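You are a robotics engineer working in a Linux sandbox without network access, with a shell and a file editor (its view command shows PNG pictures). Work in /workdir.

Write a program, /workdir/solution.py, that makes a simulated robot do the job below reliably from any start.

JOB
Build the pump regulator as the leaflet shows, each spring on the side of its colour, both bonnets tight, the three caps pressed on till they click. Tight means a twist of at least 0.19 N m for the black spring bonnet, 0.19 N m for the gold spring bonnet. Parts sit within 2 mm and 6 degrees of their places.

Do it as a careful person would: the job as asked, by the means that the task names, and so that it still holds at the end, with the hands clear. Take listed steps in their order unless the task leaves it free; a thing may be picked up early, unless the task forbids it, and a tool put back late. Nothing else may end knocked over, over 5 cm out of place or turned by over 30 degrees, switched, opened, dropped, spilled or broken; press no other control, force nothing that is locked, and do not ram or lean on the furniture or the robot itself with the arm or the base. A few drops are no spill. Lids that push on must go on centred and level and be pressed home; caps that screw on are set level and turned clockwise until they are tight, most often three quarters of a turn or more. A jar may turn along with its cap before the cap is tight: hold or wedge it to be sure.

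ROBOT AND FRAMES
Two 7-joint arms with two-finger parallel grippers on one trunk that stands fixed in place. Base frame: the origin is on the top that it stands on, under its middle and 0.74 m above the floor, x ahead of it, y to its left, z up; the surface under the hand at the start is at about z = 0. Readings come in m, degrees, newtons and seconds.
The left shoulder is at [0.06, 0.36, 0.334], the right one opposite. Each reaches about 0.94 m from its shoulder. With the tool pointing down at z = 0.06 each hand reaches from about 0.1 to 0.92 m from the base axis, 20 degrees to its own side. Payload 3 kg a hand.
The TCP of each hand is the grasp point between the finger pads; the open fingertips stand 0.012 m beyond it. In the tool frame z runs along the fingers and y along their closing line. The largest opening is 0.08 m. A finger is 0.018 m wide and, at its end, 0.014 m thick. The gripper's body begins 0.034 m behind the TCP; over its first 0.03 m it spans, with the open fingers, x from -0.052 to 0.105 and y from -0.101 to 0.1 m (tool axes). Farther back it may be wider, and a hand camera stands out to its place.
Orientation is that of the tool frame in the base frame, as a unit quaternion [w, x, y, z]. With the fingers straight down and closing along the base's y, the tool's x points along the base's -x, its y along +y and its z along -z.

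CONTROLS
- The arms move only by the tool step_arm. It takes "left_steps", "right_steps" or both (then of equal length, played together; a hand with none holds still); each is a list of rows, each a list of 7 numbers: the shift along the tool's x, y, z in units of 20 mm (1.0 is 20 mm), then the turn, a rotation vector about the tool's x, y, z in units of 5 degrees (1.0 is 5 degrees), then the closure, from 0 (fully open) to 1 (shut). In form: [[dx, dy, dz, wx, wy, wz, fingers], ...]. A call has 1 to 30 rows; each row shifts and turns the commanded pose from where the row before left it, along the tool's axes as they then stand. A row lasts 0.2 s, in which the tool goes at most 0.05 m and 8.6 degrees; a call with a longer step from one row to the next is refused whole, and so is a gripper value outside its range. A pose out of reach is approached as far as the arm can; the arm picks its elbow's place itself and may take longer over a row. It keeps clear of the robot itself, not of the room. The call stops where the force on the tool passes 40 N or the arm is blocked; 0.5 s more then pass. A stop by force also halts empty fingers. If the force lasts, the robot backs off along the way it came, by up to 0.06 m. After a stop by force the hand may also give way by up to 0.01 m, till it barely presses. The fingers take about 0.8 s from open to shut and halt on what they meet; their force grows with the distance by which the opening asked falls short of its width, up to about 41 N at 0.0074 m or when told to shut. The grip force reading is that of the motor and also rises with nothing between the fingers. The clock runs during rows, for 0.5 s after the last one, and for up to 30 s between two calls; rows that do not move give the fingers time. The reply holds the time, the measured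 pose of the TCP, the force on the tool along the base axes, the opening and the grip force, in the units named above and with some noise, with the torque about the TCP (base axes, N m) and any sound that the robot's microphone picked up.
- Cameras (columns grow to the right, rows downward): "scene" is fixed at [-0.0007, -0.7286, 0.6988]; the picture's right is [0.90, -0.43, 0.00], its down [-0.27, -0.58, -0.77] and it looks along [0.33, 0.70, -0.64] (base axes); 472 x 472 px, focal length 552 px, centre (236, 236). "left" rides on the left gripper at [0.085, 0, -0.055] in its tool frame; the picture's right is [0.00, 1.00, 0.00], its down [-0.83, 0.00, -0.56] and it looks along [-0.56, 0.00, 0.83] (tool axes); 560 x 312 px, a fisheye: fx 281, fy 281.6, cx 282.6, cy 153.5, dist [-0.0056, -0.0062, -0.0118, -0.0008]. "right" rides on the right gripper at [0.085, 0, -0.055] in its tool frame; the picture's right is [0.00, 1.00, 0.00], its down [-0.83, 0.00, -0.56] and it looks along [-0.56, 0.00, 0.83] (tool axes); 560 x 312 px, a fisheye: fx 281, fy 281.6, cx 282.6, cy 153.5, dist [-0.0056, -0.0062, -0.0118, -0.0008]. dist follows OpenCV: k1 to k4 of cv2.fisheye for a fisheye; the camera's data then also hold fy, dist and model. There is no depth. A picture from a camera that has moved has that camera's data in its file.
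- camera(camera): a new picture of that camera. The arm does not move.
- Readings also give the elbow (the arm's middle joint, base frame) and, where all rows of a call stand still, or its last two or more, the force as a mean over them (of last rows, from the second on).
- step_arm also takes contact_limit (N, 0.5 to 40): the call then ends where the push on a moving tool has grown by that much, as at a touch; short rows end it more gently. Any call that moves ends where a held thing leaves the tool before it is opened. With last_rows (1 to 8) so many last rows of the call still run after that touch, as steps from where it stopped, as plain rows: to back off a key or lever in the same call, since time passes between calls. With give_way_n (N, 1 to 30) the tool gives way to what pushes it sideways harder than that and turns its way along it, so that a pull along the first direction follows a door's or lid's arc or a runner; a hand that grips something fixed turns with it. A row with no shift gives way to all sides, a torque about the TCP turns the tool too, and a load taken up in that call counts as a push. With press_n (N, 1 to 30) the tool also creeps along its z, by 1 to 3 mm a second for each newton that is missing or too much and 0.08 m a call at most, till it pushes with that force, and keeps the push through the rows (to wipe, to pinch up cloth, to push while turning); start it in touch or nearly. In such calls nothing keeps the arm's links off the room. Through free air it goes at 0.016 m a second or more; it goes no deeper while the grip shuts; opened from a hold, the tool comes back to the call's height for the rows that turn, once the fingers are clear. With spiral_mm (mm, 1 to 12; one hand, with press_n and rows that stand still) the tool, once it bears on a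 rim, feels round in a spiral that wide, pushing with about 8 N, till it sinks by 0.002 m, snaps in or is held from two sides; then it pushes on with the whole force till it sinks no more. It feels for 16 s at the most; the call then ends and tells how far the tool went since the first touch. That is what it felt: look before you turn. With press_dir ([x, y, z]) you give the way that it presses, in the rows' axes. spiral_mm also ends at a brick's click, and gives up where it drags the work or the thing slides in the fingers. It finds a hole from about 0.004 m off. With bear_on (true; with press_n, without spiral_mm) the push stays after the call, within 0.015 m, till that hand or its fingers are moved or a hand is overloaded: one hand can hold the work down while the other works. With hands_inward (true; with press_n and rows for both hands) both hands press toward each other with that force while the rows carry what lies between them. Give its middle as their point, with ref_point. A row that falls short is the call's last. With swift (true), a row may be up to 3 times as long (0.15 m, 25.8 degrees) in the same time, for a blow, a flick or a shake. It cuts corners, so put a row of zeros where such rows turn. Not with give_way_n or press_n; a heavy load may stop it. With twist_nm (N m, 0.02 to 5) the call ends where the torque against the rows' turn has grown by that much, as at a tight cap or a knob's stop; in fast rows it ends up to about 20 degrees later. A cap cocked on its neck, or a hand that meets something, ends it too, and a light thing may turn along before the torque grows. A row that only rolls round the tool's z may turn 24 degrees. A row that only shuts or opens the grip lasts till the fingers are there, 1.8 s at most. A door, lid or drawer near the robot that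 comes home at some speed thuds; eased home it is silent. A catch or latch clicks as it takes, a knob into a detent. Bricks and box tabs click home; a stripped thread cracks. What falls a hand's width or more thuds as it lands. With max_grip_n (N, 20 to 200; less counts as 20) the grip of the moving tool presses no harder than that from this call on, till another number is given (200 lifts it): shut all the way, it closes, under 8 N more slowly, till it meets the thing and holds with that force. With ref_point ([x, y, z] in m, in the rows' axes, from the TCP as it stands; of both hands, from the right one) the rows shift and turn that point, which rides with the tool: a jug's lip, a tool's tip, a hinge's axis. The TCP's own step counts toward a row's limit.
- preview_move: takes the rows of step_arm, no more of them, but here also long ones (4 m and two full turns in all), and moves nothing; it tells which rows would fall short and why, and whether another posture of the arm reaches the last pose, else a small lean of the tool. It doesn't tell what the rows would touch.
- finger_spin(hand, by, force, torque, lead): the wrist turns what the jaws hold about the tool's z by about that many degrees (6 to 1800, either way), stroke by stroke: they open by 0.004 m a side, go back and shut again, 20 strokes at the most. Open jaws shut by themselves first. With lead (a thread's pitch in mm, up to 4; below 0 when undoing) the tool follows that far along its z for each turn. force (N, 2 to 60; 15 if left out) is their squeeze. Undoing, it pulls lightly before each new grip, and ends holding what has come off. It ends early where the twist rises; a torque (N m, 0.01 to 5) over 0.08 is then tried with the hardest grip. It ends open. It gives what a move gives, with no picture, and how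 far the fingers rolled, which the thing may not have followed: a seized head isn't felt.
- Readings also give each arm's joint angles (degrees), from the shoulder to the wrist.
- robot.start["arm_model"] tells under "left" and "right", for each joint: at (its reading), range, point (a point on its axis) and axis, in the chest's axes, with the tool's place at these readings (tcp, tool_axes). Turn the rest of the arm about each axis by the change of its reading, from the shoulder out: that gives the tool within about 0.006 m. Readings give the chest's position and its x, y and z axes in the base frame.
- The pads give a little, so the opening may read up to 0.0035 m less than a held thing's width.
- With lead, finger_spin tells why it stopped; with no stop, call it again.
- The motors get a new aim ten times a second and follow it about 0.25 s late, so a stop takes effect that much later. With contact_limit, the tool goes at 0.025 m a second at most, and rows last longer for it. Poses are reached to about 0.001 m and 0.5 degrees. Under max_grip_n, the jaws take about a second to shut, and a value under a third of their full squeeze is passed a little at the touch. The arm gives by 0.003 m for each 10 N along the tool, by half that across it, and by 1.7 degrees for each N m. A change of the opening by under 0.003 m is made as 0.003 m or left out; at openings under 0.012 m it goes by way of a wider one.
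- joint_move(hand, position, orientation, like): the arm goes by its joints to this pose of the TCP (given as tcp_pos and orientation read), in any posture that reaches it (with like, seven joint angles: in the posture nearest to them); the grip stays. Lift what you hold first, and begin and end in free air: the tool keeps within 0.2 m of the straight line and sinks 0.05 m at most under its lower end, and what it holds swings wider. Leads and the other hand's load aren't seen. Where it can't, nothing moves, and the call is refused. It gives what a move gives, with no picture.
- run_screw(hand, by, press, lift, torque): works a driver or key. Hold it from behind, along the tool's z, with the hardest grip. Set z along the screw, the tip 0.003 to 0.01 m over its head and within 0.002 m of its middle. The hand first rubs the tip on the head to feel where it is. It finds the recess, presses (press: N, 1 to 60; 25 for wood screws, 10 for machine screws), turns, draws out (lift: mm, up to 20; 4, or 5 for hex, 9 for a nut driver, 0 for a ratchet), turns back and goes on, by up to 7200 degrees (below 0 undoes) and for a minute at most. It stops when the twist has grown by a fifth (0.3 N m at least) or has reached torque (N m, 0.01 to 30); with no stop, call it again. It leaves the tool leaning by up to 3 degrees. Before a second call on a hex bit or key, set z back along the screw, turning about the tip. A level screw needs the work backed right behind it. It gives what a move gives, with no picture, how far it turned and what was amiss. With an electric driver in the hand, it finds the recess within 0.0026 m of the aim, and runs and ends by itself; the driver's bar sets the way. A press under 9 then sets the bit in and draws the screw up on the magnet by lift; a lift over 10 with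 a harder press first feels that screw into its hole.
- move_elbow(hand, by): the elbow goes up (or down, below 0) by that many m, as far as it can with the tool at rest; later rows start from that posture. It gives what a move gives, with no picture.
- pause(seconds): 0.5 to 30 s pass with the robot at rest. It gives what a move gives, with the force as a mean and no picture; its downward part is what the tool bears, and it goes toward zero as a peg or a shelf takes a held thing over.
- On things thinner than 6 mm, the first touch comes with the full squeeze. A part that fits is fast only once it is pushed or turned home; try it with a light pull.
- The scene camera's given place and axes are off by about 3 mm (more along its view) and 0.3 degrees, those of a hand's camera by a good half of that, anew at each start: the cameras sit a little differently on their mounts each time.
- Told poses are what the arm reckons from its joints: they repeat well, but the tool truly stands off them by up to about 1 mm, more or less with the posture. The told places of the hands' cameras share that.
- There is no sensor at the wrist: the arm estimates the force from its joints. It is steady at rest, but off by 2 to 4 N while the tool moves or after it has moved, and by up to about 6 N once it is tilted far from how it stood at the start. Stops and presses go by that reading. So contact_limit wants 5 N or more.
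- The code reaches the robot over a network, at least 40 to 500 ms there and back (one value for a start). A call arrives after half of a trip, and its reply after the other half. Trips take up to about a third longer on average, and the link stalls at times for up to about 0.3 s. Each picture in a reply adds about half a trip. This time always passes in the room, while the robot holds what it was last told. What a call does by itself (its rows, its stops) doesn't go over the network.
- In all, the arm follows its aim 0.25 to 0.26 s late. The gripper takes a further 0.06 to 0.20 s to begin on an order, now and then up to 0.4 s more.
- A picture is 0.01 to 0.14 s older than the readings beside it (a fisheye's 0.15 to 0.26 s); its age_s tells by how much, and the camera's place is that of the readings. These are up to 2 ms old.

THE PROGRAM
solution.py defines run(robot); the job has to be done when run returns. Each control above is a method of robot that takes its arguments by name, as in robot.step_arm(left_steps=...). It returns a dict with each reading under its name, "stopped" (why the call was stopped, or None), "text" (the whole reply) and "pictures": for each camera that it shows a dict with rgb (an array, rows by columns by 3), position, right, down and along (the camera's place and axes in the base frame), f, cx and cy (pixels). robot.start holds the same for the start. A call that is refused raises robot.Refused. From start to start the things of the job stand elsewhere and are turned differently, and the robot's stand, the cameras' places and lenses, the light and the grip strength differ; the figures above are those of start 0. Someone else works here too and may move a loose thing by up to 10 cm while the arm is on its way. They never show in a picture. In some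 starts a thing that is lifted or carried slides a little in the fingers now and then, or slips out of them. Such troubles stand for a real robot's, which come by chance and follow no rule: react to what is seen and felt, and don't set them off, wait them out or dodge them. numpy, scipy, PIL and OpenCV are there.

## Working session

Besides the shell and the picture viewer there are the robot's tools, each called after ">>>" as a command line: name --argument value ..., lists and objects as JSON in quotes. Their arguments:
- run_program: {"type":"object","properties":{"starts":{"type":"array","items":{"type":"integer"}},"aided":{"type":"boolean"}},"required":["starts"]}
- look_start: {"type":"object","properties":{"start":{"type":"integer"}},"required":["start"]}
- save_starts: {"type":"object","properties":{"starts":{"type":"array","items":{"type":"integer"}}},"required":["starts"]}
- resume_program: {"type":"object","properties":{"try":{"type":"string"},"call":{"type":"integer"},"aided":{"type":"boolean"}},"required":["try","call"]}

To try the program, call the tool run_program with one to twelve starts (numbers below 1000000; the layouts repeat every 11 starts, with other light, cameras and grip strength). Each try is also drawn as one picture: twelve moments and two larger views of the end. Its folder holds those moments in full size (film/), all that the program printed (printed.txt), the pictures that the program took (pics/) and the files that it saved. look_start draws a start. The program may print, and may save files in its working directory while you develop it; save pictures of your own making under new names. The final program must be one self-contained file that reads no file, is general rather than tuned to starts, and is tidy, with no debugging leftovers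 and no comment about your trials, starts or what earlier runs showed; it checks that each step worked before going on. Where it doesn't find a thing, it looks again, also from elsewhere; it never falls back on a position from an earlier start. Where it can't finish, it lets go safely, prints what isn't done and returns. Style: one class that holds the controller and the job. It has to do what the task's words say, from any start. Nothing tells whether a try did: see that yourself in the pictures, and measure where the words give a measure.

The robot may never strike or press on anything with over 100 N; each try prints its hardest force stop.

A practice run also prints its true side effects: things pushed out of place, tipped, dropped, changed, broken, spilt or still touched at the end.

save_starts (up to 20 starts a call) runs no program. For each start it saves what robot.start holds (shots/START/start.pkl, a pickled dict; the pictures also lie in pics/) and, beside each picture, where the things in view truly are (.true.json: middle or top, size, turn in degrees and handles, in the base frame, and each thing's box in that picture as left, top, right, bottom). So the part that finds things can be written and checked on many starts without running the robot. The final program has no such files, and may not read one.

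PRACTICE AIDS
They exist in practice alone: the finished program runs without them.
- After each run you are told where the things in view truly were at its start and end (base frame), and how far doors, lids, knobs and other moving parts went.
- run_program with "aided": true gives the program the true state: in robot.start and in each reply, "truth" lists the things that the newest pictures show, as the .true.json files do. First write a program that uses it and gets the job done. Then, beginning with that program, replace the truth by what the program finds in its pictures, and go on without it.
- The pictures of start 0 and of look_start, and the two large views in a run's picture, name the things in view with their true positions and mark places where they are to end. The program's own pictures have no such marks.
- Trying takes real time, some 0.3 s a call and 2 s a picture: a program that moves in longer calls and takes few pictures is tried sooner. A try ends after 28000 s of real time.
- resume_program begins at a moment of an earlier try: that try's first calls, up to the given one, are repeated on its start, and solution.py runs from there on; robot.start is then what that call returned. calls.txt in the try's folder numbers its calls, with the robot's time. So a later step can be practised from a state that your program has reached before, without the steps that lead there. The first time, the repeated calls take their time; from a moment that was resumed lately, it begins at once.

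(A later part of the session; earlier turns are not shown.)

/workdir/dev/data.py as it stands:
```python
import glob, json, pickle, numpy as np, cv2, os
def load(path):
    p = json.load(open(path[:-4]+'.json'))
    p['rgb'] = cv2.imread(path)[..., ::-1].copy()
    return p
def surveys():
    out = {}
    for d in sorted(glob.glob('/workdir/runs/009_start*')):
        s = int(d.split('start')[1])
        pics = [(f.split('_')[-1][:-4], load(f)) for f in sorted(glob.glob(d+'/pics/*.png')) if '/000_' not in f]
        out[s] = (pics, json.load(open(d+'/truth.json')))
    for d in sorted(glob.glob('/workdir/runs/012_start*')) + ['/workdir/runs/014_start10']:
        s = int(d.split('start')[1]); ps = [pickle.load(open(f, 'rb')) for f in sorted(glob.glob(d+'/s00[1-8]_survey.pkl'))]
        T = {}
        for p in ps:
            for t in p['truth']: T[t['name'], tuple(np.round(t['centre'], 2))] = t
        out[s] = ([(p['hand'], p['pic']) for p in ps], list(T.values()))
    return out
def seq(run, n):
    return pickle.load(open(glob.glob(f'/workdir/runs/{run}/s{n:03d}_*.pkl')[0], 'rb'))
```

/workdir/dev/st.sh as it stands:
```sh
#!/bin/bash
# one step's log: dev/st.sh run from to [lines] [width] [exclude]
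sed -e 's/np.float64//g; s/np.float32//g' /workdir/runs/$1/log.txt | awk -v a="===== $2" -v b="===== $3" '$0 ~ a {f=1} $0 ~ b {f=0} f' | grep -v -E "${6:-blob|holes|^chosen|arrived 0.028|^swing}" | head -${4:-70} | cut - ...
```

```bash
cd /workdir; cat dev/lab.py; cat src/30_find.py
```

```text
import sys, os, glob, pickle, types, time, numpy as np, cv2
sys.path.insert(0, '/workdir/dev')
from data import *
from scipy.spatial.transform import Rotation
cwd = os.getcwd(); os.chdir('/tmp')
S = types.ModuleType('S')
_src = ''.join(open(f).read() for f in sorted(glob.glob('/workdir/src/[0-9]*.py')))
open('/tmp/S_src.py', 'w').write(_src)
exec(compile(_src, '/tmp/S_src.py', 'exec'), S.__dict__)
os.chdir(cwd)
MM, UP = S.MM, S.UP
class Fake:
    def __init__(s, n=0): s.start = pickle.load(open(f'/workdir/shots/{n % 11}/start.pkl', 'rb'))
def fresh(n=0): return S.Assembler(Fake(n))
def tool_of(pic):
    C = np.array([pic['right'], pic['down'], pic['along']]).T
    a = np.radians(34.1); M = np.array([[0, 1, 0], [-np.cos(a), 0, -np.sin(a)], [-np.sin(a), 0, np.cos(a)]]).T
    R = Rotation.from_matrix(C @ M.T).as_matrix()
    return np.array(pic['position']) - R @ [0.085, 0, -0.055], R
def mkview(a, hand, pic, now=None):
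    if now is None:
        at, R = tool_of(pic); q = Rotation.from_matrix(R).as_quat()
        now = dict(a.now); now[hand + '_tcp_pos'] = at; now[hand + '_orientation'] = [q[3], *q[:3]]; now[hand + '_grip_width'] = 0.08
        other = 'left' if hand == 'right' else 'right'
        now[hand + '_joint angles'] = np.degrees(a.inverse(hand, at[None], R[None])[0][0])
        now[other + '_joint angles'] = np.degrees(a.inverse(other, np.array([[0.25, S.SIDE[other] * 0.76, 0.38]]), a.frame(np.array([0.0])))[0][0])
    a.now = now
    return a.view(hand, pic)
def sview(a, run, n):
    p = seq(run, n); v = mkview(a, p['hand'], p['pic'], p['now']); v['truth'] = p['truth']; v['tag'] = p['tag']; v['now'] = p['now']
    return v
PAL = dict(grey=(200, 200, 200), brass=(40, 120, 200), yellow=(0, 255, 255), red=(0, 0, 255), green=(0, 200, 0), blue=(255, 80, 0))
def bgr(a, v): return v['rgb'][..., ::-1].copy()
def classes(v):
    im = sum(v['shares'][c][..., None] * np.array(p, np.float32) / 255 for c, p in PAL.items())
    im[~v['clear']] = im[~v['clear']] * 0.4 + (60, 0, 60); im[v['robot']] = im[v['robot']] * 0.5 + (0, 40, 0)
    return im.clip(0, 255).astype(np.uint8)
def draw(a, v, im, pieces, col=(255, 0, 255), sc=1, off=(0, 0)):
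    pts, _ = a.rim_points(v, pieces)
    for p in (a.project(v, pts) - off + 0.5) * sc - 0.5:
        if abs(p).max() < 1e4: cv2.circle(im, tuple(np.round(p * 4).astype(int).tolist()), 3, col, -1, cv2.LINE_AA, 2)
def crop(a, v, centre, half, sc, shapes=(), text=''):
    c = np.round(a.project(v, centre)).astype(int); im = cv2.copyMakeBorder(bgr(a, v), 400, 400, 400, 400, cv2.BORDER_CONSTANT)
    c = np.clip(c, -200, [1000, 600]); o = c - half
    im = cv2.resize(im[400 + o[1]:400 + o[1] + 2 * half, 400 + o[0]:400 + o[0] + 2 * half], None, fx=sc, fy=sc, interpolation=cv2.INTER_CUBIC)
    for pieces, col in shapes: draw(a, v, im, pieces, col, sc, o)
    im = cv2.rotate(im, cv2.ROTATE_180); cv2.putText(im, text, (2, 12), 0, 0.42, (255, 255, 255), 1)
    return im
def sheet(ims, cols, path='/tmp/a.png'):
    H = max(i.shape[0] for i in ims); W = max(i.shape[1] for i in ims)
    out = np.zeros(((len(ims) + cols - 1) // cols * H, cols * W, 3), np.uint8)
    for k, im in enumerate(ims): out[k // cols * H:k // cols * H + im.shape[0], k % cols * W:k % cols * W + im.shape[1]] = im
    cv2.imwrite(path, out)

def run18(s):
    a = fresh(s); vs = []; T = {}
    for n in range(1, 29):
        try: v = sview(a, f'018_start{s}', n)
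        except Exception: break
        v['n'] = (n - 1) % 14; vs.append(v)
        for t in v['truth']: T[t['name'], tuple(np.round(t['centre'], 2))] = t
    y = [t for t in T.values() if t['name'] == 'right spool carrier'][0]['centre'][1] - 0.24
    return a, vs, list(T.values()), np.array([0.32, round(y, 2), 0])

def restore(run, n, a=None):
    """Assembler and view as they were at picture n of a run of the real job."""
    p = seq(run, n); s = int(run.split('start')[1])
    if a is None: a = fresh(s)
    st = p['state']
    for h in st['cameras']:
        a.cameras[h] = {**({'lens': a.cameras[h]['lens']} if 'lens' in a.cameras[h] else {}), **st['cameras'][h]}
    for k in ('things', 'carriers', 'body', 'leaflet', 'held'): setattr(a, k, st[k])
    a.active = p['hand']
    v = mkview(a, p['hand'], p['pic'], p['now']); v['truth'] = p['truth']; v['tag'] = p['tag']; v['n'] = n
    return a, v
def tags(run): return [(int(os.path.basename(f)[1:4]), os.path.basename(f)[5:-4]) for f in sorted(glob.glob(f'/workdir/runs/{run}/s*.pkl'))]

    # ---------------------------------------------------------------- finding the fixtures

    @staticmethod
    def grid(xs, ys, cell):
        x, y = np.meshgrid(np.arange(*xs, cell), np.arange(*ys, cell), indexing='ij')
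        return np.dstack([x, y, np.zeros_like(x)])

    def plan(self, views, images, points):
        """The mean of what the views' images show at a grid of points; near views count more."""
        total, weights = 0.0, 0.4
        for view, image in zip(views, images):
            local = self.seen_from(view, points)
            pixels = self.flatten(local)
            weight = np.minimum(0.35 / np.linalg.norm(local, axis=-1), 1.3) ** 2
            weight *= self.sample((image != 0).astype(np.float32), pixels)
            total, weights = total + weight * self.sample(image, pixels), weights + weight
        return total / weights

    def evidence(self, view, colour, hidden=()):
        """An image that is 1 where a colour shows, -1 on the bare bench and 0 where neither can be told."""
        shares = view['shares']
        shown = shares[colour] * ~(view['robot'] | self.cover(view, hidden, 2))
        return (shown.astype(np.float32) - shares['bench']) * view['clear'] / 255

    def find_block(self, views, colour, height, x, y, area, yaws, hidden=()):
        """The place where a level rectangle (its spans in mm) of a colour stands out best from the bench."""
        points = self.grid(*area, 0.004)
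        plan = self.plan(views, [self.evidence(view, colour, hidden) for view in views], points + height * UP)
        size = (int(np.hypot(np.abs(x).max(), np.abs(y).max()) / 4) + 5) * 0.004
        pattern, best = self.grid((-size, size + MM), (-size, size + MM), 0.004) / MM, (0.0, None)
        for yaw in yaws:
            a, b = pattern @ self.heading(yaw), pattern @ self.heading(yaw + 90)
            outside = np.max([x[0] - a, a - x[1], y[0] - b, b - y[1]], 0)
            kernel = np.clip(-outside / 2, -1, 1) * (outside < 14)
            scores = cv2.filter2D(plan, -1, kernel / np.abs(kernel).sum(), borderType=cv2.BORDER_CONSTANT)
            if scores.max() > best[0]:
                best = scores.max(), dict(centre=points.reshape(-1, 3)[scores.argmax()], yaw=float(yaw))
        log('block', colour, best)
        return best[1] if best[0] > 0.25 else None

    def fit_place(self, views, place, shapes, reach, turn, hidden=()):
        """Moves a place on the bench till the shapes that stand there meet the views' edges."""
        for share in (1.0, 0.4):
            moves = self.shifts(reach * share, (1, 0, 0), (0, 1, 0)) + self.turns(turn * share, place['centre'], UP)
            shift, spin, _ = self.fit(views, shapes(place), place['centre'], moves, hidden)
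            place.update(centre=place['centre'] + shift, yaw=place['yaw'] + self.bearing(spin[:, 0]))

    def slab(self, place, length, width, corner, heights):
        """A block with rounded upright edges, all in mm."""
        return np.vstack([self.circle(centre, UP, corner * MM, 12) for centre in self.block(
            place, (corner - length / 2, length / 2 - corner), (corner - width / 2, width / 2 - corner), heights)])

    def body_shapes(self, body):
        return [([self.slab(body, 88, 220, 3, (0, 10))], 'blue'), ([self.slab(body, 56, 156, 8, (68,))], 'grey')]

    def carrier_shapes(self, carrier):
        return [([self.slab(carrier, 150, 40, 4, (0, 18))], 'grey')]

    def leaflet_piece(self, leaflet):
        return np.vstack([self.block(leaflet, (0, 193), (-210, 210), (0,)),
                          self.block(leaflet, (186, 193), (-210, 210), (265,))])

    def find_body(self, views):
        """Finds the regulator's body; which is its red side is told later, from close by."""
        self.body = self.find_block(views, 'blue', 0.01, (-44, 44), (-110, 110), ((0.1, 0.6), (-0.5, 0.5)),
                                    range(-90, 90, 3))
        if self.body:
            self.fit_place(views, self.body, self.body_shapes, 0.007, 3)

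    def find_fixtures(self, views):
        """Finds the leaflet and the two carriers."""
        self.carriers = []
        self.leaflet = self.find_block(views, 'grey', 0.0, (0, 200), (-210, 210), ((0.3, 0.8), (-0.55, 0.65)),
                                       range(-30, 31, 2), self.fixed_pieces())
        if self.leaflet:
            self.fit_place(views, self.leaflet, lambda place: [([self.leaflet_piece(place)], 'grey')], 0.012, 2)
            log('leaflet', self.leaflet)
        for _ in range(2):
            carrier = self.find_block(views, 'grey', 0.016, (-75, 75), (-20, 20), ((0.0, 0.62), (-0.56, 0.62)),
                                      range(-180, 0, 4), self.scenery())
            if carrier:
                self.fit_place(views, carrier, self.carrier_shapes, 0.006, 4, self.scenery())
                log('carrier', carrier)
                self.carriers.append(carrier)

    def bore_shapes(self, narrow):
        """The sharp edges on top of the empty body, with the narrow bore on a given side."""
        discs = [(0, 68, 6.7, 'dark'), (narrow, 77, 6.3, 'dark'), (-narrow, 77, 7.8, 'dark'),
                 (1, 78, 12.8, 'light'), (-1, 78, 12.8, 'light')]
        return [([self.circle(self.port(side) + z * MM * UP, UP, radius * MM, 48)], shade)
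                for side, z, radius, shade in discs] + self.body_shapes(self.body)[1:]

    def calibrate(self, hand, views):
        """Fits the body and the mounting error of a hand's camera to views; the narrow bore marks the red side."""
        def moves(view):
            return (self.shifts(size, (1, 0, 0), (0, 1, 0)) + self.turns(turn, self.body['centre'], UP)
                    + self.shifts(-size, *view['tool'].T) + self.turns(-turn, view['at'], *view['tool'].T))

        camera = self.cameras[hand]
        for size, turn in ((0.005, 0.3), (0.003, 0.6), (0.0015, 0.4), (0.001, 0.4)):
            fits = {narrow: self.align(views, self.bore_shapes(narrow), moves) for narrow in (1, -1)}
            narrow = max(fits, key=lambda narrow: fits[narrow][1])
            amounts, found = fits[narrow]
            log('   sides', [round(fit[1], 2) for fit in fits.values()])
            self.body = dict(centre=self.body['centre'] + size * np.append(amounts[:2], 0),
                             yaw=self.body['yaw'] + turn * amounts[2] + 90 * (1 - narrow))
            camera.update(offset=camera['offset'] + size * amounts[3:6],
                          turn=Rotation.from_rotvec(np.radians(turn) * amounts[6:]).as_matrix() @ camera['turn'])
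        log('calibrated', hand, self.body, camera['offset'], np.degrees(Rotation.from_matrix(camera['turn']).as_rotvec()), found)
        if found > 0.55:
            camera['body'] = self.body

    def find_bench(self, views):
        """Marks the cells of the height map that lie on the bench top."""
        points = self.grid(*BENCH, 0.004)
        images = [(view['shares']['bench'] / np.float32(127) - 1) * view['clear'] for view in views]
        plan = self.plan(views, images, points)
        bare = cv2.morphologyEx((plan > 0.2).astype(np.uint8), cv2.MORPH_OPEN, np.ones((5, 5), np.uint8))
        _, labels, sizes, _ = cv2.connectedComponentsWithStats(bare)
        top = points[labels == 1 + sizes[1:, cv2.CC_STAT_AREA].argmax()]
        self.bench = cv2.erode(self.height_map([top + UP]), np.ones((7, 7), np.uint8)) > 0

    def scenery(self):
        """Convex pieces of the body, the carriers and the leaflet."""
        return self.fixed_pieces() + ([self.leaflet_piece(self.leaflet)] if self.leaflet else [])

    # ---------------------------------------------------------------- finding the parts

    def posed(self, kind, spot, slope, heading=0.0):
        """A part that rests with its middle over a spot, its axis rising at a slope toward a heading."""
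        axis = self.heading(heading) * np.cos(np.radians(slope)) + UP * np.sin(np.radians(slope))
        thing = dict(kind=kind, foot=spot - axis * self.length(kind) / 2, axis=axis)
        thing['foot'][2] += spot[2] - np.vstack(self.hulls(thing))[:, 2].min()
        return thing

    def match(self, thing, views, images, reach):
        """Slides a part over the bench to where its outline holds the most evidence, and notes how well it fits."""
        steps = self.grid((-reach, reach + 1e-6), (-reach, reach + 1e-6), max(0.5 * MM, reach / 14))
        pieces, sums, area = self.hulls(thing, 16), np.zeros((*steps.shape[:2], 2)), 1.0
        for view, image in zip(views, images):
            local = self.seen_from(view, self.middle(thing) + steps)
            pixels = self.flatten(local)
            centre = pixels[len(steps) // 2, len(steps) // 2]
            if local[..., 2].min() < 0.04 or np.any(np.abs(centre - VIEW_SIZE / 2) > VIEW_SIZE / 2 + 20):
                continue
            flat = [cv2.convexHull(self.project(view, piece).astype(np.float32))[:, 0] for piece in pieces]
            corner, far = np.floor(np.vstack(flat).min(0)) - 1, np.ceil(np.vstack(flat).max(0)) + 2
            mask = np.zeros((3 * (far - corner)).astype(int)[::-1], np.float32)
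            for outline in flat:
                cv2.fillConvexPoly(mask, np.round(3 * (outline - corner) + 1).astype(np.int32), 1)
            mask = cv2.resize(mask, None, fx=1 / 3, fy=1 / 3, interpolation=cv2.INTER_AREA)
            span = np.ceil(np.abs(pixels - centre).max((0, 1))) + 1
            patch = self.sample(image, self.grid(*np.stack([corner - span, far + span], 1), 1).transpose(1, 0, 2))
            held, told = (cv2.matchTemplate(layer, mask, cv2.TM_CCORR) for layer in (patch, np.abs(patch)))
            held = (held + cv2.dilate(held, np.ones((3, 3), np.uint8))) / 2
            sums += self.sample(np.dstack([held, told]), pixels - centre + span)
            area += mask.sum()
        best = np.unravel_index(sums[..., 0].argmax(), steps.shape[:2])
        score, told = sums[best]
        return dict(thing, foot=thing['foot'] + steps[best], score=score - 0.08 * (area - told),
                    fit=score / (told + 20), seen=told / area)

    def poses_near(self, kind, spot, views, images):
        """The best place near a spot for each of the ways in which a part can rest."""
        def best(slope, headings, place, reach):
            things = [self.posed(kind, place * [1, 1, 0] + spot * UP, slope, heading) for heading in headings]
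            return max((self.match(thing, views, images, reach) for thing in things), key=lambda thing: thing['score'])

        plain, length = len(PARTS[kind].rings) == 1, self.length(kind)
        poses = [best(slope, [0], spot, 0.012) for slope in ([90] if plain or length > 0.03 else [90, -90])]
        for slope in PARTS[kind].lies:
            rough = best(slope, range(0, 180 if plain else 360, 20), spot, 0.008 + length / 3)
            for flip in [0] if plain else [0, 180]:
                headings = self.bearing(rough['axis']) + flip + np.array([-8, 0, 8])
                thing = best(slope, headings, self.middle(rough), 0.008)
                poses.append(best(slope, self.bearing(thing['axis']) + np.array([-4, 0, 4]), self.middle(thing), 0.004))
        return poses

    def colour_evidence(self, views, colour, known):
        """Evidence for a colour in each view, without what the scenery and the known parts account for."""
        hidden = [piece for thing in known for piece in self.hulls(thing)]
        if colour == 'grey':
            hidden += self.scenery()
        else:
            hidden += [self.leaflet_piece(self.leaflet)] if self.leaflet else []
            hidden += [self.block(self.body, (-28, 28), (-78, 78), (36, 60))] * (colour in ('red', 'green'))
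        return [self.evidence(view, colour, hidden) for view in views]

    def refine(self, thing, views, reach=0.003, hidden=()):
        """A part moved over the bench, and turned if it lies, till its outline meets the edges in the views."""
        middle, colour = self.middle(thing), PARTS[thing['kind']].colour
        moves = self.shifts(reach, (1, 0, 0), (0, 1, 0))
        if self.stance(thing) == 'lying':
            moves += self.turns(6, middle, UP)
        shift, spin, found = self.fit(views, [(self.hulls(thing, 48), colour)], middle, moves, hidden)
        foot = middle + shift + spin @ (thing['foot'] - middle)
        return dict(thing, foot=foot, axis=spin @ thing['axis'], edges=found)

    def hollow_on_top(self, cap, views):
        """Above 0 where the views show that a tamper cap's dark, open end is the one taken for its top."""
        radius, votes = PARTS[cap['kind']].rings[0][2] * MM, 0.0
        for sign, centre in ((1, cap['foot'] + cap['axis'] * self.length(cap['kind'])), (-1, cap['foot'])):
            spots = np.stack([self.circle(centre, cap['axis'], share * radius) for share in (0.25, 0.82)])
            for view in views:
                sight = view['at'] + view['tool'] @ view['place'] - centre
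                facing = sign * cap['axis'] @ self.unit(sight)
                pixels = self.project(view, spots)
                if facing > 0.3 and self.sample(view['clear'].astype(np.uint8), pixels).all():
                    middle, rim = np.median(self.sample(view['rgb'], pixels).max(2), 1)
                    votes += sign * facing * np.clip(0.75 - middle / (rim + 1), -0.25, 0.25) / np.linalg.norm(sight)
        return votes

    def right_way_up(self, thing, views):
        """A part as it is, or turned end for end if the views show it so."""
        kind, lying = thing['kind'], self.stance(thing) == 'lying'
        span = 2 * self.balance(kind) if lying else self.length(kind)
        turned = dict(thing, foot=thing['foot'] + thing['axis'] * span, axis=-thing['axis'])
        if 'tamper' in kind:
            log('   hollow', round(self.hollow_on_top(thing, views), 2))
            return turned if self.hollow_on_top(thing, views) > 0 else thing
        if len(PARTS[kind].rings) > 1 and lying == (self.length(kind) > 0.03):
            for reach in (0.005, 0.001) if lying else (0.003,):
                turned = self.refine(turned, views, reach)
            log('   flip', round(thing['edges'], 2), round(turned['edges'], 2))
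            return turned if turned['edges'] > thing['edges'] + 0.06 else thing
        return thing

    def spools_in_carriers(self, views, kinds, area):
        """The spools that stand in the carriers' holes."""
        holes = [hole for carrier in self.carriers for hole in self.block(carrier, (-50, 0, 50), (0,), (6,))
                 if all(low < value < high for value, (low, high) in zip(hole, area))]
        found = []
        for kind in ('pressure spool', 'flow spool'):
            taken = [thing['foot'] for thing in self.things + found]
            tries = [self.refine(dict(kind=kind, foot=hole, axis=UP, sunk=12), views, 0.0015) for hole in holes
                     if kind in kinds and all(np.linalg.norm(hole - foot) > 0.01 for foot in taken)]
            log('   holes', kind, [round(t['edges'], 2) for t in tries])
            best = max(tries, key=lambda thing: thing['edges'], default=None)
            if best and best['edges'] > 0.42:
                found.append(best)
        return found

    @staticmethod
    def count_like(thing, things):
        """How many of some parts are of a part's kind and rest just like it."""
        return sum(other['kind'] == thing['kind'] and other['axis'] @ thing['axis'] > 0.95
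                   and np.linalg.norm(other['foot'] - thing['foot']) < 0.004 for other in things)

    def detect(self, views, kinds, area=BENCH):
        """Looks in an area for parts of the listed kinds, apart from those already known."""
        points = self.grid(*area, MAP_CELL)
        points[..., 2] = self.at_points(self.height_map(self.fixed_pieces()), points)
        free = self.at_points(self.bench & (self.own < 0.04), points)
        found = self.spools_in_carriers(views, kinds, area)
        wanted = list(kinds)
        for thing in found:
            wanted.remove(thing['kind'])
        for colour in ('yellow', 'red', 'green', 'brass', 'grey'):
            fresh, misses = free.copy(), 0
            while misses < 4 and any(PARTS[kind].colour == colour for kind in wanted):
                images = self.colour_evidence(views, colour, self.things + found)
                plan = cv2.GaussianBlur(self.plan(views, images, points + 0.008 * UP), (0, 0), 2.0) * fresh
                if plan.max() < 0.2:
                    break
                spot = points.reshape(-1, 3)[plan.argmax()]
                tries = [thing for kind in PARTS if PARTS[kind].colour == colour
                         for thing in self.poses_near(kind, spot, views, images)]
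                most = max(thing['score'] for thing in tries)
                near = sorted(views, key=lambda view: np.linalg.norm(self.seen_from(view, spot)))[:12]
                tries = [self.refine(thing, near) for thing in tries if thing['score'] >= most - 0.25 * abs(most)]
                thing = max(tries, key=lambda thing: thing['score'] / abs(most) + 1.5 * thing['edges']
                            + 0.1 * (thing['kind'] in wanted) + 0.07 * thing['axis'][2]
                            - 0.3 * self.count_like(thing, self.misjudged))
                log('   blob', colour, spot, round(plan.max(), 2), [(t['kind'], self.stance(t), int(t['score']), round(t['fit'], 2), round(t['seen'], 2), round(t['edges'], 2)) for t in sorted(tries, key=lambda t: -t['score'])[:4]])
                if thing['kind'] in wanted and thing['fit'] > 0.6 and thing['seen'] > 0.25:
                    wanted.remove(thing['kind'])
                    found.append(self.right_way_up(thing, near))
                else:
                    misses += 1
                    fresh &= np.linalg.norm((points - spot)[..., :2], axis=2) > 0.015
        return found
```

```bash
cd /workdir; cat src/20_see.py; cat dev/ranks.py; dev/st.sh 044_start97 "spring seat -1" "red regulator" 400 160 | tail -n +140 | grep -v -E "^travel|confirm|review" | head -70
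```

```text
    # ---------------------------------------------------------------- pictures

    def look(self, hand):
        self.note(self.robot.pause(seconds=0.5))
        reply = self.robot.camera(camera=hand)
        keep(self, hand, reply)
        return self.view(hand, reply['pictures'][hand])

    @staticmethod
    def lens_map(picture):
        """For each pixel of a view, where it lies in the fisheye picture."""
        lens = np.array([[picture['f'], 0, picture['cx']], [0, picture['fy'], picture['cy']], [0, 0, 1]])
        ideal = np.array([[VIEW_FOCUS, 0, VIEW_SIZE[0] / 2], [0, VIEW_FOCUS, VIEW_SIZE[1] / 2], [0, 0, 1]])
        return cv2.fisheye.initUndistortRectifyMap(lens, np.array(picture['dist'], float), np.eye(3), ideal,
                                                   tuple(VIEW_SIZE.tolist()), cv2.CV_32FC1)

    def view(self, hand, picture):
        """A picture made ready for use: straightened, balanced and sorted by colour."""
        camera = self.cameras[hand]
        if 'lens' not in camera:
            camera['lens'] = self.lens_map(picture)
        rgb = cv2.remap(np.asarray(picture['rgb'], np.uint8), *camera['lens'], cv2.INTER_CUBIC)
        framed = cv2.remap(np.ones(picture['rgb'].shape[:2], np.uint8), *camera['lens'], cv2.INTER_NEAREST)
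        at, tool = self.pose(hand)
        axes = Rotation.from_matrix(np.array([picture[key] for key in ('right', 'down', 'along')]).T).as_matrix()
        view = dict(hand=hand, at=at, tool=tool, place=(picture['position'] - at) @ tool, axes=tool.T @ axes)
        fingers = [at + piece @ tool.T for piece in self.finger_pieces(self.opening(hand))]
        view['clear'] = (cv2.erode(framed, np.ones((7, 7), np.uint8)) > 0) & ~self.cover(view, fingers, 3)
        view['robot'] = self.cover(view, self.own_pieces() + self.link_pieces(hand), 5)
        if 'bench' not in camera:
            area = self.cover(view, [self.block(ORIGIN, (100, 440), (-500, 550), (0,))]) & view['clear']
            camera['bench'] = np.median(rgb[area] / (rgb[area].mean(1, keepdims=True) + 1), 0).astype(np.float32)
        shares = self.colour_shares(rgb / camera['bench'])
        return dict(view, rgb=rgb, shares={name: (255 * share).astype(np.uint8) for name, share in shares.items()})

    @classmethod
    def colour_shares(cls, rgb):
        """For each colour and for the bare bench, how much of each pixel shows it."""
        red, green, blue = cv2.split(cv2.GaussianBlur(rgb, (0, 0), 0.8))
        tint = 3 * np.dstack([red - green, green - blue]) / (red + green + blue + 12)[..., None]
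        nearest = (tint @ cls.unit(np.array([COLOURS[name] for name in FAINTEST], np.float32)).T).argmax(2)
        strength = cv2.magnitude(tint[..., 0], tint[..., 1])
        share = np.clip(strength / np.array(list(FAINTEST.values()), np.float32)[nearest] - 0.5, 0, 1)
        shares = {name: share * (nearest == k) for k, name in enumerate(FAINTEST)}
        shares['blue'] = shares['grey'] * np.clip((strength - 0.41) / 0.18, 0, 1)
        shares['grey'] = shares['grey'] - shares['blue']
        return {**shares, 'bench': 1 - share}

    @staticmethod
    def finger_pieces(opening):
        half = opening / MM / 2
        sections = [[(9, half, half + 14, 12), (10, half - 1, half + 16, -10)],
                    [(10, half + 2, half + 16, -8), (11, half + 10, half + 34, -34)]]
        return [np.array([(x, sign * y, z) for width, inner, outer, z in section for x in (-width, width)
                          for y in (inner, outer)]) * MM for section in sections for sign in (1, -1)]

    def link_pieces(self, looking):
        """Convex pieces round the links of both arms and round the other hand."""
        ball = np.vstack([self.circle(UP * np.sin(rise), UP, np.cos(rise), 8) for rise in (-1.1, -0.4, 0.4, 1.1)])
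        pieces = []
        for hand in SIDE:
            tcp, _, points, _ = self.forward(hand, np.radians([self.now[hand + '_joint angles']]))
            links = [(points[0, 1], points[0, 3], 0.085)]
            if hand != looking:
                links += [(points[0, 3], points[0, 5], 0.08), (points[0, 5], tcp[0], 0.12)]
            pieces += [np.vstack([start + radius * ball, end + radius * ball]) for start, end, radius in links]
        return pieces

    def seen_from(self, view, points):
        """Points in the frame of a view's camera, its mounting error taken out."""
        camera = self.cameras[view['hand']]
        local = ((points - view['at']) @ view['tool'] - camera['offset']) @ camera['turn']
        return (local - view['place']) @ view['axes']

    @staticmethod
    def flatten(local):
        return VIEW_FOCUS * local[..., :2] / np.maximum(local[..., 2:], 0.005) + VIEW_SIZE / 2

    def project(self, view, points):
        return self.flatten(self.seen_from(view, points))

    def outline(self, view, piece):
        """The convex outline of a piece in a view, cut off just before the camera."""
        local = self.seen_from(view, piece)
        front, back = local[local[:, 2] > 0.01], local[local[:, 2] <= 0.01]
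        if len(back):
            share = (front[:, None, 2:] - 0.01) / (front[:, None, 2:] - back[:, 2:])
            front = np.vstack([front, (front[:, None] + share * (back - front[:, None])).reshape(-1, 3)])
        return cv2.convexHull(self.flatten(front).astype(np.float32))[:, 0] if len(front) > 2 else None

    def cover(self, view, pieces, margin=0):
        """The pixels that some pieces cover."""
        mask = np.zeros(VIEW_SIZE[::-1], np.uint8)
        for outline in (self.outline(view, piece) for piece in pieces):
            if outline is not None:
                cv2.fillPoly(mask, [np.round(outline).astype(np.int32)], 1)
        return cv2.dilate(mask, cv2.getStructuringElement(cv2.MORPH_ELLIPSE, (2 * margin + 1,) * 2)) > 0

    @staticmethod
    def sample(image, pixels):
        pixels = pixels.astype(np.float32)
        return cv2.remap(image, pixels[..., 0], pixels[..., 1], cv2.INTER_LINEAR).astype(np.float32)

    # ---------------------------------------------------------------- fitting edges

    def rim_points(self, view, pieces, spacing=3.0):
        """Points along the joint outline of convex pieces, and its outward normals in the view."""
        outlines, points, normals = [self.outline(view, piece) for piece in pieces], [], []
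        for piece, own in zip(pieces, outlines):
            if self.seen_from(view, piece)[:, 2].min() < 0.015:
                continue
            flat = self.project(view, piece).astype(np.float32)
            order = cv2.convexHull(flat, returnPoints=False)[:, 0]
            order = np.append(order, order[0])
            sides = np.diff(flat[order], axis=0)
            along = np.append(0, np.cumsum(np.linalg.norm(sides, axis=1)))
            stations = np.arange(spacing / 2, along[-1], max(spacing, along[-1] / 120))
            side = np.searchsorted(along, stations) - 1
            spots = np.stack([np.interp(stations, along, values) for values in piece[order].T], 1)
            outward = self.unit(sides[side, ::-1] * [1, -1])
            beyond = self.project(view, spots) + 1.5 * outward
            bare = [all(other is own or other is None or cv2.pointPolygonTest(other, tuple(pixel), False) < 0
                        for other in outlines) for pixel in beyond]
            points.append(spots[bare])
            normals.append(outward[bare])
        return np.vstack([np.zeros((0, 3))] + points), np.vstack([np.zeros((0, 2))] + normals)

    def edge_response(self, view, pixels, normals, colour, offsets):
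        """How much each offset along the normals looks like the edge of a thing of that colour."""
        line = pixels[:, None] + offsets[:, None] * normals[:, None]
        along = np.array([-1.5, 0, 1.5])[:, None, None, None] * (normals[:, ::-1] * [1, -1])[:, None]
        inner, outer = (sum(self.sample(view['rgb'], line + shift + step * normals[:, None]) for shift in along)
                        / self.cameras[view['hand']]['bench'] for step in (-1, 1))
        change = (inner - outer) / (inner.mean((1, 2), keepdims=True) + 40)
        bright = change.mean(2)
        if colour in ('light', 'dark'):
            response = np.maximum(bright if colour == 'light' else -bright, 0)
        else:
            tint = -np.diff(change, axis=2)
            toward = tint @ self.unit(np.array(COLOURS[colour]))
            inside = self.sample(view['shares'][colour], line - 2 * normals[:, None]) / 255
            outside = self.sample(view['shares']['bench'], line + 3 * normals[:, None]).max(1, keepdims=True) / 255
            response = 2 * np.maximum(toward, 0) + (0.7 - 0.55 * outside) * np.abs(bright) * (colour == 'grey')
            response *= 0.2 + 0.8 * inside
        return response / (response.max(1, keepdims=True) + 0.06)

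    def align(self, views, shapes, moves, hidden=()):
        """Fits shapes (pieces, colour) to the edges in views.

        moves(view) lists the widest motion that is tried in each direction, as a shift and a turn about the origin.
        Returns how much of each motion it took, and how much of the outline was found."""
        offsets, slopes, responses = np.arange(-24, 24.1, 0.25), [], []
        for view in views:
            usable = (view['clear'] & ~self.cover(view, hidden, 2)).astype(np.float32)
            motion = np.array(moves(view))
            for pieces, colour in shapes:
                points, normals = self.rim_points(view, pieces)
                pixels = self.project(view, points)
                seen = self.sample(usable, pixels[None])[0] > 0.5 if len(points) else []
                if np.any(seen):
                    points, normals, pixels = points[seen], normals[seen], pixels[seen]
                    nudged = points + 0.01 * (motion[:, None, :3] + np.cross(motion[:, None, 3:], points))
                    slope = 100 * ((self.project(view, nudged) - pixels) * normals).sum(2)
                    slopes.append(np.vstack([slope, np.full(len(points), 0.8)]))
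                    near = np.abs(offsets) < np.linalg.norm(slope, axis=0).max() + 3
                    responses.append(np.zeros((len(points), len(offsets)), np.float32))
                    responses[-1][:, near] = self.edge_response(view, pixels, normals, colour, offsets[near])
        if sum(len(response) for response in responses) < 12:
            return np.zeros(len(motion)), 0.0
        amounts, found = self.best_fit(np.hstack(slopes), np.vstack(responses), offsets)
        return amounts[:-1], found

    @staticmethod
    def best_fit(slopes, responses, offsets):
        """The amounts of motion that carry most outline points onto edges: a wide search, then least squares."""
        def score(tries, blur):
            index = np.clip(np.round((tries @ slopes - offsets[0]) * 4).astype(int), 0, len(offsets) - 1)
            return cv2.GaussianBlur(responses, (0, 1), blur)[np.arange(len(responses)), index].mean(-1)

        dice, best = np.random.default_rng(0), np.zeros(len(slopes))
        for width, blur in ((1.0, 5.0), (0.5, 3.0), (0.25, 2.0), (0.12, 1.0)):
            tries = np.clip(best + width * dice.uniform(-1, 1, (800, len(best))), -1, 1)
            tries[0] = best
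            best = tries[np.argmax(score(tries, blur) - 0.01 * (tries ** 2).sum(1))]
        for window in np.linspace(1.5, 0.9, 14):
            pull = responses ** 3 * np.exp(-0.5 * ((offsets - (best @ slopes)[:, None]) / window) ** 2)
            trust = pull.sum(1) + 1e-9
            weighted = slopes * trust / trust.max()
            best = np.linalg.solve(weighted @ slopes.T + 0.15 * np.eye(len(best)), weighted @ (pull @ offsets / trust))
        return best, float(score(best, 0.5))

    @staticmethod
    def shifts(size, *directions):
        return [np.append(size * np.asarray(direction), (0, 0, 0)) for direction in directions]

    @staticmethod
    def turns(degrees, pivot, *axes):
        return [np.radians(degrees) * np.append(np.cross(pivot, axis), axis) for axis in axes]

    def fit(self, views, shapes, pivot, moves, hidden=()):
        """Aligns shapes that move as one; returns the pivot's shift, the turn and how much outline was found."""
        amounts, found = self.align(views, shapes, lambda view: moves, hidden)
        shift, spin = np.split(amounts @ moves, 2)
        return shift + np.cross(spin, pivot), Rotation.from_rotvec(spin).as_matrix(), found
import sys,itertools; sys.path.insert(0,'/workdir/dev')
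from lab import *
ORDER=[s.kind for s in S.STEPS]
W=pickle.load(open('/workdir/dev/worlds.pkl','rb'))
def world(L):
    a=fresh(L); a.__dict__.update(pickle.loads(pickle.dumps(W[L]))); return a
if __name__=='__main__':
  for L in range(11):
    a=world(L); out=[]
    t0=time.time()
    todo=sorted(a.things,key=lambda t:ORDER.index(t['kind']))
    for t in todo:
        r=list(itertools.islice(a.rank(a.grasp_options(t),a.relief(t),dict(left=0,right=0)),1))
        if not r:
            keep=a.things; a.things=[t]; r=list(itertools.islice(a.rank(a.grasp_options(t),a.relief(t),dict(left=0,right=0)),1)); a.things=keep
            out.append(f"\n     {t['kind']}: {'BLOCKED' if r else 'NONE'} {a.middle(t)} body {a.body['centre'][1]:.2f}")
        elif r[0][0]>9 or np.linalg.norm(t['foot'])<0.13: out.append(f"\n     {t['kind']} {a.middle(t)[:2].round(3)}: {r[0][0]:.1f} {r[0][1][0]} {np.round(r[0][2][2])} own {r[0][2][0]:.1f} {S.OWN[r[0][1],id(r[0][2])]};".replace('np.float64',''))
        a.things=[x for x in a.things if x is not t]
    print(L,round(time.time()-t0,1),*out)
  [pic 89 view_from_above t=904.8]
         truth spring seat lying [ 0.3849 -0.4595  0.0105] err [-1.1 -0.5  1.5] tilt 133 age 0
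  [pic 90 pick t=910.7]
         truth spring seat lying [ 0.3847 -0.4596  0.0105] err [-1.3 -0.6  1.5] tilt 133 age 0
UPSET the part lies a little otherwise
  try 3.4 left [ 0.379  -0.4518  0.0211] [-63.  33.   8.] 0.033
  [pic 91 view_from_above t=914.7]
         truth spring seat lying [ 0.3844 -0.4596  0.0105] err [-1.6 -0.6  1.5] tilt 133 age 0
  [pic 92 pick t=919.6]
         truth spring seat lying [ 0.3836 -0.4595  0.0105] err [-2.4 -0.5  1.5] tilt 133 age 0
UPSET the part lies a little otherwise
  try 4.2 left [ 0.3757 -0.454   0.0211] [137. -39.  -8.] 0.033
  try 4.4 left [ 0.3757 -0.454   0.0209] [137. -45.  -8.] 0.033
  try 3.6 left [ 0.3757 -0.454   0.0207] [137. -50.  -8.] 0.033
  try 3.2 left [ 0.376  -0.4523  0.017 ] [-43.  33.   0.] 0.045
  [pic 93 view_from_above t=925.1]
         truth spring seat lying [ 0.3842 -0.4603  0.0105] err [-1.8 -1.3  1.5] tilt 133 age 0
UPSET the part is not as it seemed
look round [ 0.3836 -0.4595  0.0105]
  try 1.5 right [ 0.3536 -0.4595  0.14  ] [  0 -15   0] 0.08
  [pic 94 look_round t=947.8]
  try 0.0 right [ 0.4236 -0.5288  0.14  ] [120   0   0] 0.08
  [pic 95 look_round t=954.5]
  try 0.0 right [ 0.3986 -0.4335  0.14  ] [240   0   0] 0.08
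  [pic 96 look_round t=965.1]
         truth red regulator spring upright [ 0.1579 -0.0611  0.018 ] err [-1.1  0.9  0. ] tilt 0 age 0
         truth red tamper cap upright [0.1608 0.1773 0.009 ] err [-0.2  0.3  0. ] tilt 0 age 0
         truth green tamper cap upright [ 0.1112 -0.0797  0.009 ] err [-1.8  1.3  0. ] tilt 0 age 0
         truth green regulator spring upright [0.252  0.0257 0.018 ] err [-0.   0.7  0. ] tilt 0 age 0
         truth gold spring bonnet lying [0.4245 0.2338 0.0194] err [0.5 0.8 0.4] tilt 89 age 0
         truth black spring bonnet lying [ 0.4514 -0.3417  0.0174] err [-0.6  1.3  0.4] tilt 89 age 0
         truth spring guide upright [0.3092 0.0577 0.0105] err [ 0.2 -0.3 -0.5] tilt 0 age 0
         truth spring guide upright [ 0.1278 -0.1501  0.0105] err [-2.2  0.9 -0.5] tilt 0 age 0
         truth spring seat lying [ 0.3853 -0.4586  0.0097] err [-0.7  0.4  0.7] tilt 133 age 0
  try 6.4 right [ 0.3853 -0.457   0.0168] [ 91. -27.   0.] 0.045
  [pic 97 view_from_above t=975.0]
         truth spring seat lying [ 0.3856 -0.4593  0.0097] err [-0.4 -0.3  0.7] tilt 133 age 0
  [pic 98 pick t=978.9]
         truth spring seat lying [ 0.3857 -0.4593  0.0097] err [-0.3 -0.3  0.7] tilt 133 age 0
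   arrived 0.0 [0.4 0.4 0.4]
   shut [ 0.386  -0.4572  0.0174] F [0.3 0.1 1.4] T [0.2, -0.03, 0.02] w 0.02 27.9 None t 982.8
  try 2.6 right [ 0.4568 -0.4931  0.0176] [120.  15.   0.] 0.036000000000000004
   elbow [-49.1, 19.7, 26.1, 144.1, -0.6, 29.9, -143.0] 992.4
   arrived 0.01 [ 0.9 -0.1  0.2]
   arrived -0.006 [0.2 0.  6.6]
   set down 0.6 [ 0.457  -0.4931  0.0182] F [-0.5  0.2  0.1] T [0.08, -0.05, 0.35] w 0.02 27.9 stopped in row 8 (right hand): the force on the tool changed by a
  try 1.9 right [ 0.4506 -0.4817  0.0166] [120. -50.   0.] 0.045
  [pic 99 view_from_above t=1006.7]
         truth spring seat lying [ 0.4545 -0.4914  0.0105] err [ 0.5  0.6 -0.5] tilt 90 age 0
  [pic 100 pick t=1012.6]
         truth spring seat lying [ 0.4545 -0.4914  0.0105] err [ 0.5  0.6 -0.5] tilt 90 age 0
   arrived 0.0 [-0.3  0.2 -0.3]
   shut [ 0.4495 -0.4832  0.0165] F [-0.5 -0.5  2.5] T [0.37, 0.1, -0.29] w 0.0196 28.4 None t 1016.5
  try 2.0 right [ 0.4576 -0.4596  0.0183] [120.  36.   0.] 0.0356
   elbow [-47.3, 25.8, 24.6, 133.7, 13.2, 52.0, -153.2] 1024.2
   arrived 0.01 [-0.5  0.5 -0.7]
   arrived -0.006 [ 0.6 -0.7  6.4]
   set down 0.4 [ 0.4582 -0.4603  0.0187] F [ 0.7  0.3 -1.3] T [0.12, 0.0, 0.45] w 0.0196 28.7 stopped in row 10 (right hand): the force on the tool changed by 
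  try 0.0 right [ 0.4558 -0.4562  0.014 ] [150   0   0] 0.037000000000000005
  [pic 101 view_from_above t=1039.9]
         truth spring seat upright [ 0.4543 -0.4562  0.0075] err [-1.7 -0.2 -0.5] tilt 0 age 0
   flip 0.84 0.83
  [pic 102 pick t=1045.2]
         truth spring seat upright [ 0.4542 -0.4561  0.0075] err [-1.8 -0.1 -0.5] tilt 0 age 0
   flip 0.8 0.51
   arrived 0.0 [0.  0.1 0.3]
   shut [ 0.4542 -0.4562  0.0145] F [-1.3  0.6  0.4] T [0.07, -0.18, 0.33] w 0.0196 27.9 None t 1049.1
  try 0.0 right [ 0.3189 -0.1179  0.1055] [0. 0. 0.] 0.0316
   elbow [-0.3, -10.8, 48.1, 163.9, 19.6, 24.7, 29.0] 1059.1
  [pic 103 present t=1060.4]
```

```bash
cd /workdir; ls runs/044_start98 | head -20; grep -n -E " 32[5-9]\.| 33[0-7]\." runs/044_start98/calls.txt | cut -c1-260; grep -B3 -A1 CLINGS runs/044_start100/log.txt runs/044_start103/log.txt | cut -c1-200; grep -h "^   press" runs/044*/log.txt | cut -c1-100 | head -50
```

```text
calls.txt
film
film.png
log.txt
pics
printed.txt
s001_views_from.pkl
s002_views_from.pkl
s003_views_from.pkl
s004_views_from.pkl
s005_views_from.pkl
s006_views_from.pkl
s007_views_from.pkl
s008_views_from.pkl
s009_views_from.pkl
s010_views_from.pkl
s011_views_from.pkl
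s012_views_from.pkl
s013_views_from.pkl
s014_views_from.pkl
184:184 325.5 s step_arm
185:185 327.9 s step_arm
186:186 329.5 s step_arm
187:187 330.9 s step_arm
188:188 332.5 s step_arm
189:189 334.2 s step_arm
190:190 335.4 s step_arm
191:191 336.8 s step_arm
192:192 337.5 s preview_move
runs/044_start100/log.txt-   press 16 [ 0.3186 -0.1183  0.1573] F [-3.2  4.1 16.1] T [0.35, -0.52, -0.1] w 0.0235 37.9 None t 1236.2
runs/044_start100/log.txt-   heard snap
runs/044_start100/log.txt-   press 23 [ 0.3184 -0.118   0.1566] F [-4.9  7.5 25. ] T [0.39, -0.38, -0.01] w 0.0235 38.3 None t 1238.4
runs/044_start100/log.txt:   CLINGS [ 0.3175 -0.1178  0.151 ] F [-0.6  0.6  0.2] T [0.11, -0.13, -0.22] w 0.0377 0.4 stopped in row 3 (left hand): the force on the tool changed by as much as was asked
runs/044_start100/log.txt-travel left [ 0.3203 -0.07    0.2   ] [-0.  0.  0.] top 0.2 miss 0.0006 None [45.3, 3.7, 13.5, 135.8, -1.2, 40.8, 59.6]
--
runs/044_start103/log.txt-   press 16 [0.321  0.0828 0.1571] F [-2.3 -3.3 14.7] T [-0.3, 0.08, 0.13] w 0.0237 20.7 None t 1286.6
runs/044_start103/log.txt-   heard snap
runs/044_start103/log.txt-   press 23 [0.3214 0.0826 0.1518] F [-1.7 -8.8 23. ] T [-0.5, 0.35, 0.16] w 0.0239 21.0 None t 1288.9
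runs/044_start103/log.txt:   CLINGS [0.3211 0.0822 0.15  ] F [0.5 1.4 1.6] T [-0.13, 0.19, 0.05] w 0.0384 20.2 stopped in row 2 (right hand): the force on the tool changed by as much as was asked; the
runs/044_start103/log.txt-travel right [0.3203 0.1312 0.2   ] [-0.  0.  0.] top 0.2 miss 0.0007 None [78.2, 12.0, -16.4, 124.8, 5.5, 44.0, 58.5]
   press 16 [ 0.3208 -0.0706  0.0833] F [-2.4 -5.7 16.4] T [0.2, 0.1, 0.07] w 0.0168 38.3 None t 300
   press 16 [ 0.3203 -0.0227  0.1569] F [-3.7 -0.2 15. ] T [-0.14, -0.07, -0.13] w 0.0202 38.0 None 
   press 23 [ 0.3203 -0.0227  0.1558] F [-4.9 -0.9 23.2] T [-0.31, -0.08, -0.07] w 0.0202 38.0 None 
   press 16 [ 0.3186 -0.1183  0.1573] F [-3.2  4.1 16.1] T [0.35, -0.52, -0.1] w 0.0235 37.9 None t 
   press 23 [ 0.3184 -0.118   0.1566] F [-4.9  7.5 25. ] T [0.39, -0.38, -0.01] w 0.0235 38.3 None t
   press 16 [0.3198 0.1296 0.0835] F [-1.3  0.  13.8] T [0.07, 0.1, 0.02] w 0.0167 31.3 None t 310.1
   press 16 [0.3167 0.1782 0.1586] F [-1.6  0.5 14.9] T [-0.1, 0.13, 0.07] w 0.0201 30.6 None t 1256
   press 23 [0.3164 0.1776 0.1577] F [-4.3 -3.4 22.7] T [-0.29, 0.14, 0.02] w 0.0201 30.9 None t 125
   press 16 [0.3195 0.0817 0.1551] F [-1.6 -2.7 14.4] T [-0.23, 0.21, 0.14] w 0.0235 31.4 None t 134
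   press 16 [0.3207 0.1304 0.0827] F [-1.7  2.5 15. ] T [0.19, 0.27, 0.08] w 0.0165 43.3 None t 330.
   press 16 [0.3213 0.1783 0.1572] F [-2.6 -6.1 15.9] T [-0.24, 0.15, 0.02] w 0.0201 42.7 None t 117
   press 23 [0.3212 0.1781 0.1561] F [-3.5 -8.5 22.6] T [-0.21, 0.27, -0.07] w 0.0201 42.9 None t 11
   press 16 [0.3198 0.0817 0.1569] F [ 0.2  3.3 14.9] T [0.2, 0.14, 0.14] w 0.0234 42.8 None t 1235.
   press 23 [0.3195 0.0822 0.156 ] F [-4.9  6.7 22.9] T [0.16, 0.16, 0.17] w 0.0234 42.9 None t 1238
   press 16 [0.3203 0.1303 0.0822] F [-4.1  6.1 17.4] T [-0.14, 0.15, 0.1] w 0.017 21.1 None t 272.3
   press 16 [0.3168 0.1786 0.1561] F [-1.2 -4.9 13.7] T [-0.17, 0.22, 0.14] w 0.0205 21.1 None t 125
   press 16 [0.321  0.0828 0.1571] F [-2.3 -3.3 14.7] T [-0.3, 0.08, 0.13] w 0.0237 20.7 None t 1286
   press 23 [0.3214 0.0826 0.1518] F [-1.7 -8.8 23. ] T [-0.5, 0.35, 0.16] w 0.0239 21.0 None t 1288
   press 16 [0.3197 0.13   0.0833] F [-3.7  4.1 13.6] T [-0.11, -0.19, 0.05] w 0.0168 25.0 None t 25
   press 16 [0.3165 0.1784 0.1565] F [-0.4 -4.4 16.5] T [-0.25, -0.41, -0.06] w 0.0203 25.6 None t 1
   press 16 [0.3201 0.0823 0.1553] F [-2.2 -2.4 15.8] T [-0.33, -0.25, 0.0] w 0.0238 25.1 None t 118
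   press 16 [0.3206 0.0289 0.0831] F [-3.4 -4.9 14. ] T [0.21, -0.13, 0.02] w 0.0169 30.1 None t 306
   press 16 [0.3213 0.0771 0.1564] F [-0.2 -3.1 15.2] T [0.0, 0.23, -0.06] w 0.0202 29.7 None t 1377
   press 16 [ 0.3201 -0.0181  0.1564] F [-3.5  4.7 15.5] T [-0.14, 0.06, -0.05] w 0.0238 29.9 None t
   press 16 [0.3218 0.1302 0.0835] F [-1.   6.5 15. ] T [-0.18, 0.25, -0.02] w 0.0167 37.5 None t 36
   press 16 [0.3207 0.1787 0.158 ] F [-3.  -7.7 15.9] T [-0.12, -0.04, 0.04] w 0.02 37.9 None t 1379
   press 23 [0.3206 0.1783 0.1567] F [ -5.1 -11.4  24.4] T [-0.27, 0.1, 0.01] w 0.02 38.4 None t 138
   press 16 [0.3203 0.0824 0.1565] F [-1.8 -6.1 16.9] T [-0.24, 0.13, 0.09] w 0.0235 37.8 None t 146
   press 16 [0.3206 0.1297 0.0829] F [-5.4  5.8 18.7] T [-0.18, 0.02, -0.06] w 0.0167 40.9 None t 32
   press 16 [0.319  0.1791 0.1569] F [-1.7 -2.2 15.6] T [-0.03, 0.06, -0.02] w 0.02 40.8 None t 1226
   press 23 [0.3188 0.1788 0.156 ] F [-4.  -6.5 22.8] T [-0.15, 0.13, -0.09] w 0.02 41.3 None t 1228
   press 16 [0.3214 0.083  0.1571] F [-1.1 -1.6 15.1] T [0.16, 0.19, 0.01] w 0.0236 41.1 None t 1266
   press 23 [0.3212 0.0825 0.1563] F [-2.  -7.1 23.4] T [0.18, 0.12, -0.1] w 0.0236 40.5 None t 1268
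   press 16 [0.3212 0.0294 0.0835] F [-4.   5.3 17.4] T [0.02, 0.1, -0.03] w 0.017 20.7 None t 294.5
   press 23 [0.3209 0.0298 0.0825] F [-5.   6.5 23. ] T [0.0, 0.02, 0.04] w 0.017 20.5 None t 296.8
   press 16 [0.3203 0.0783 0.1568] F [-0.8 -1.7 16. ] T [-0.01, 0.16, 0.04] w 0.0202 21.0 None t 131
   press 23 [0.3202 0.078  0.1536] F [-0.5 -5.3 23.1] T [0.03, 0.25, -0.01] w 0.0202 21.0 None t 131
   press 16 [ 0.3209 -0.0185  0.1577] F [-2.2  3.7 15.5] T [0.08, 0.1, 0.1] w 0.0239 20.8 None t 137
   press 23 [ 0.321  -0.0182  0.1544] F [-1.   6.6 18.6] T [0.02, 0.12, 0.17] w 0.0239 20.6 None t 1
   press 16 [ 0.3207 -0.0698  0.0842] F [-1.9 -2.5 16.2] T [0.01, 0.07, 0.23] w 0.017 27.8 None t 35
   press 23 [ 0.3206 -0.0702  0.0828] F [-5.3 -3.9 21.1] T [0.06, 0.1, 0.25] w 0.017 27.9 None t 355
   press 16 [ 0.3211 -0.022   0.1573] F [-4.  -2.8 14.7] T [-0.11, -0.04, 0.25] w 0.02 27.6 None t 1
   press 23 [ 0.3209 -0.0225  0.1562] F [-5.8 -5.3 21.2] T [-0.07, 0.01, 0.32] w 0.02 28.3 None t 18
   press 16 [ 0.321  -0.1189  0.1572] F [ 2.1  4.9 15.3] T [0.11, 0.35, 0.07] w 0.0241 27.8 None t 1
   press 23 [ 0.321  -0.1184  0.1546] F [ 0.8  8.5 21.7] T [0.08, 0.37, 0.07] w 0.0241 27.4 None t 1
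   press 16 [0.3204 0.0804 0.0841] F [-0.8 -2.7 16.3] T [-0.15, -0.11, 0.23] w 0.0171 20.9 None t 32
   press 23 [0.3204 0.08   0.0825] F [-5.1 -5.  22.1] T [-0.18, -0.11, 0.14] w 0.0171 20.8 None t 32
   press 16 [0.3207 0.1282 0.1562] F [-3.6  0.1 14.3] T [-0.12, 0.06, -0.04] w 0.0204 21.1 None t 13
   press 16 [0.3209 0.0314 0.157 ] F [ 1.4  1.5 14.5] T [0.08, 0.15, 0.09] w 0.024 20.7 None t 1433.
   press 23 [0.3216 0.0318 0.1514] F [-0.7  7.7 23.3] T [0.15, 0.28, 0.08] w 0.0243 20.3 None t 1435
```

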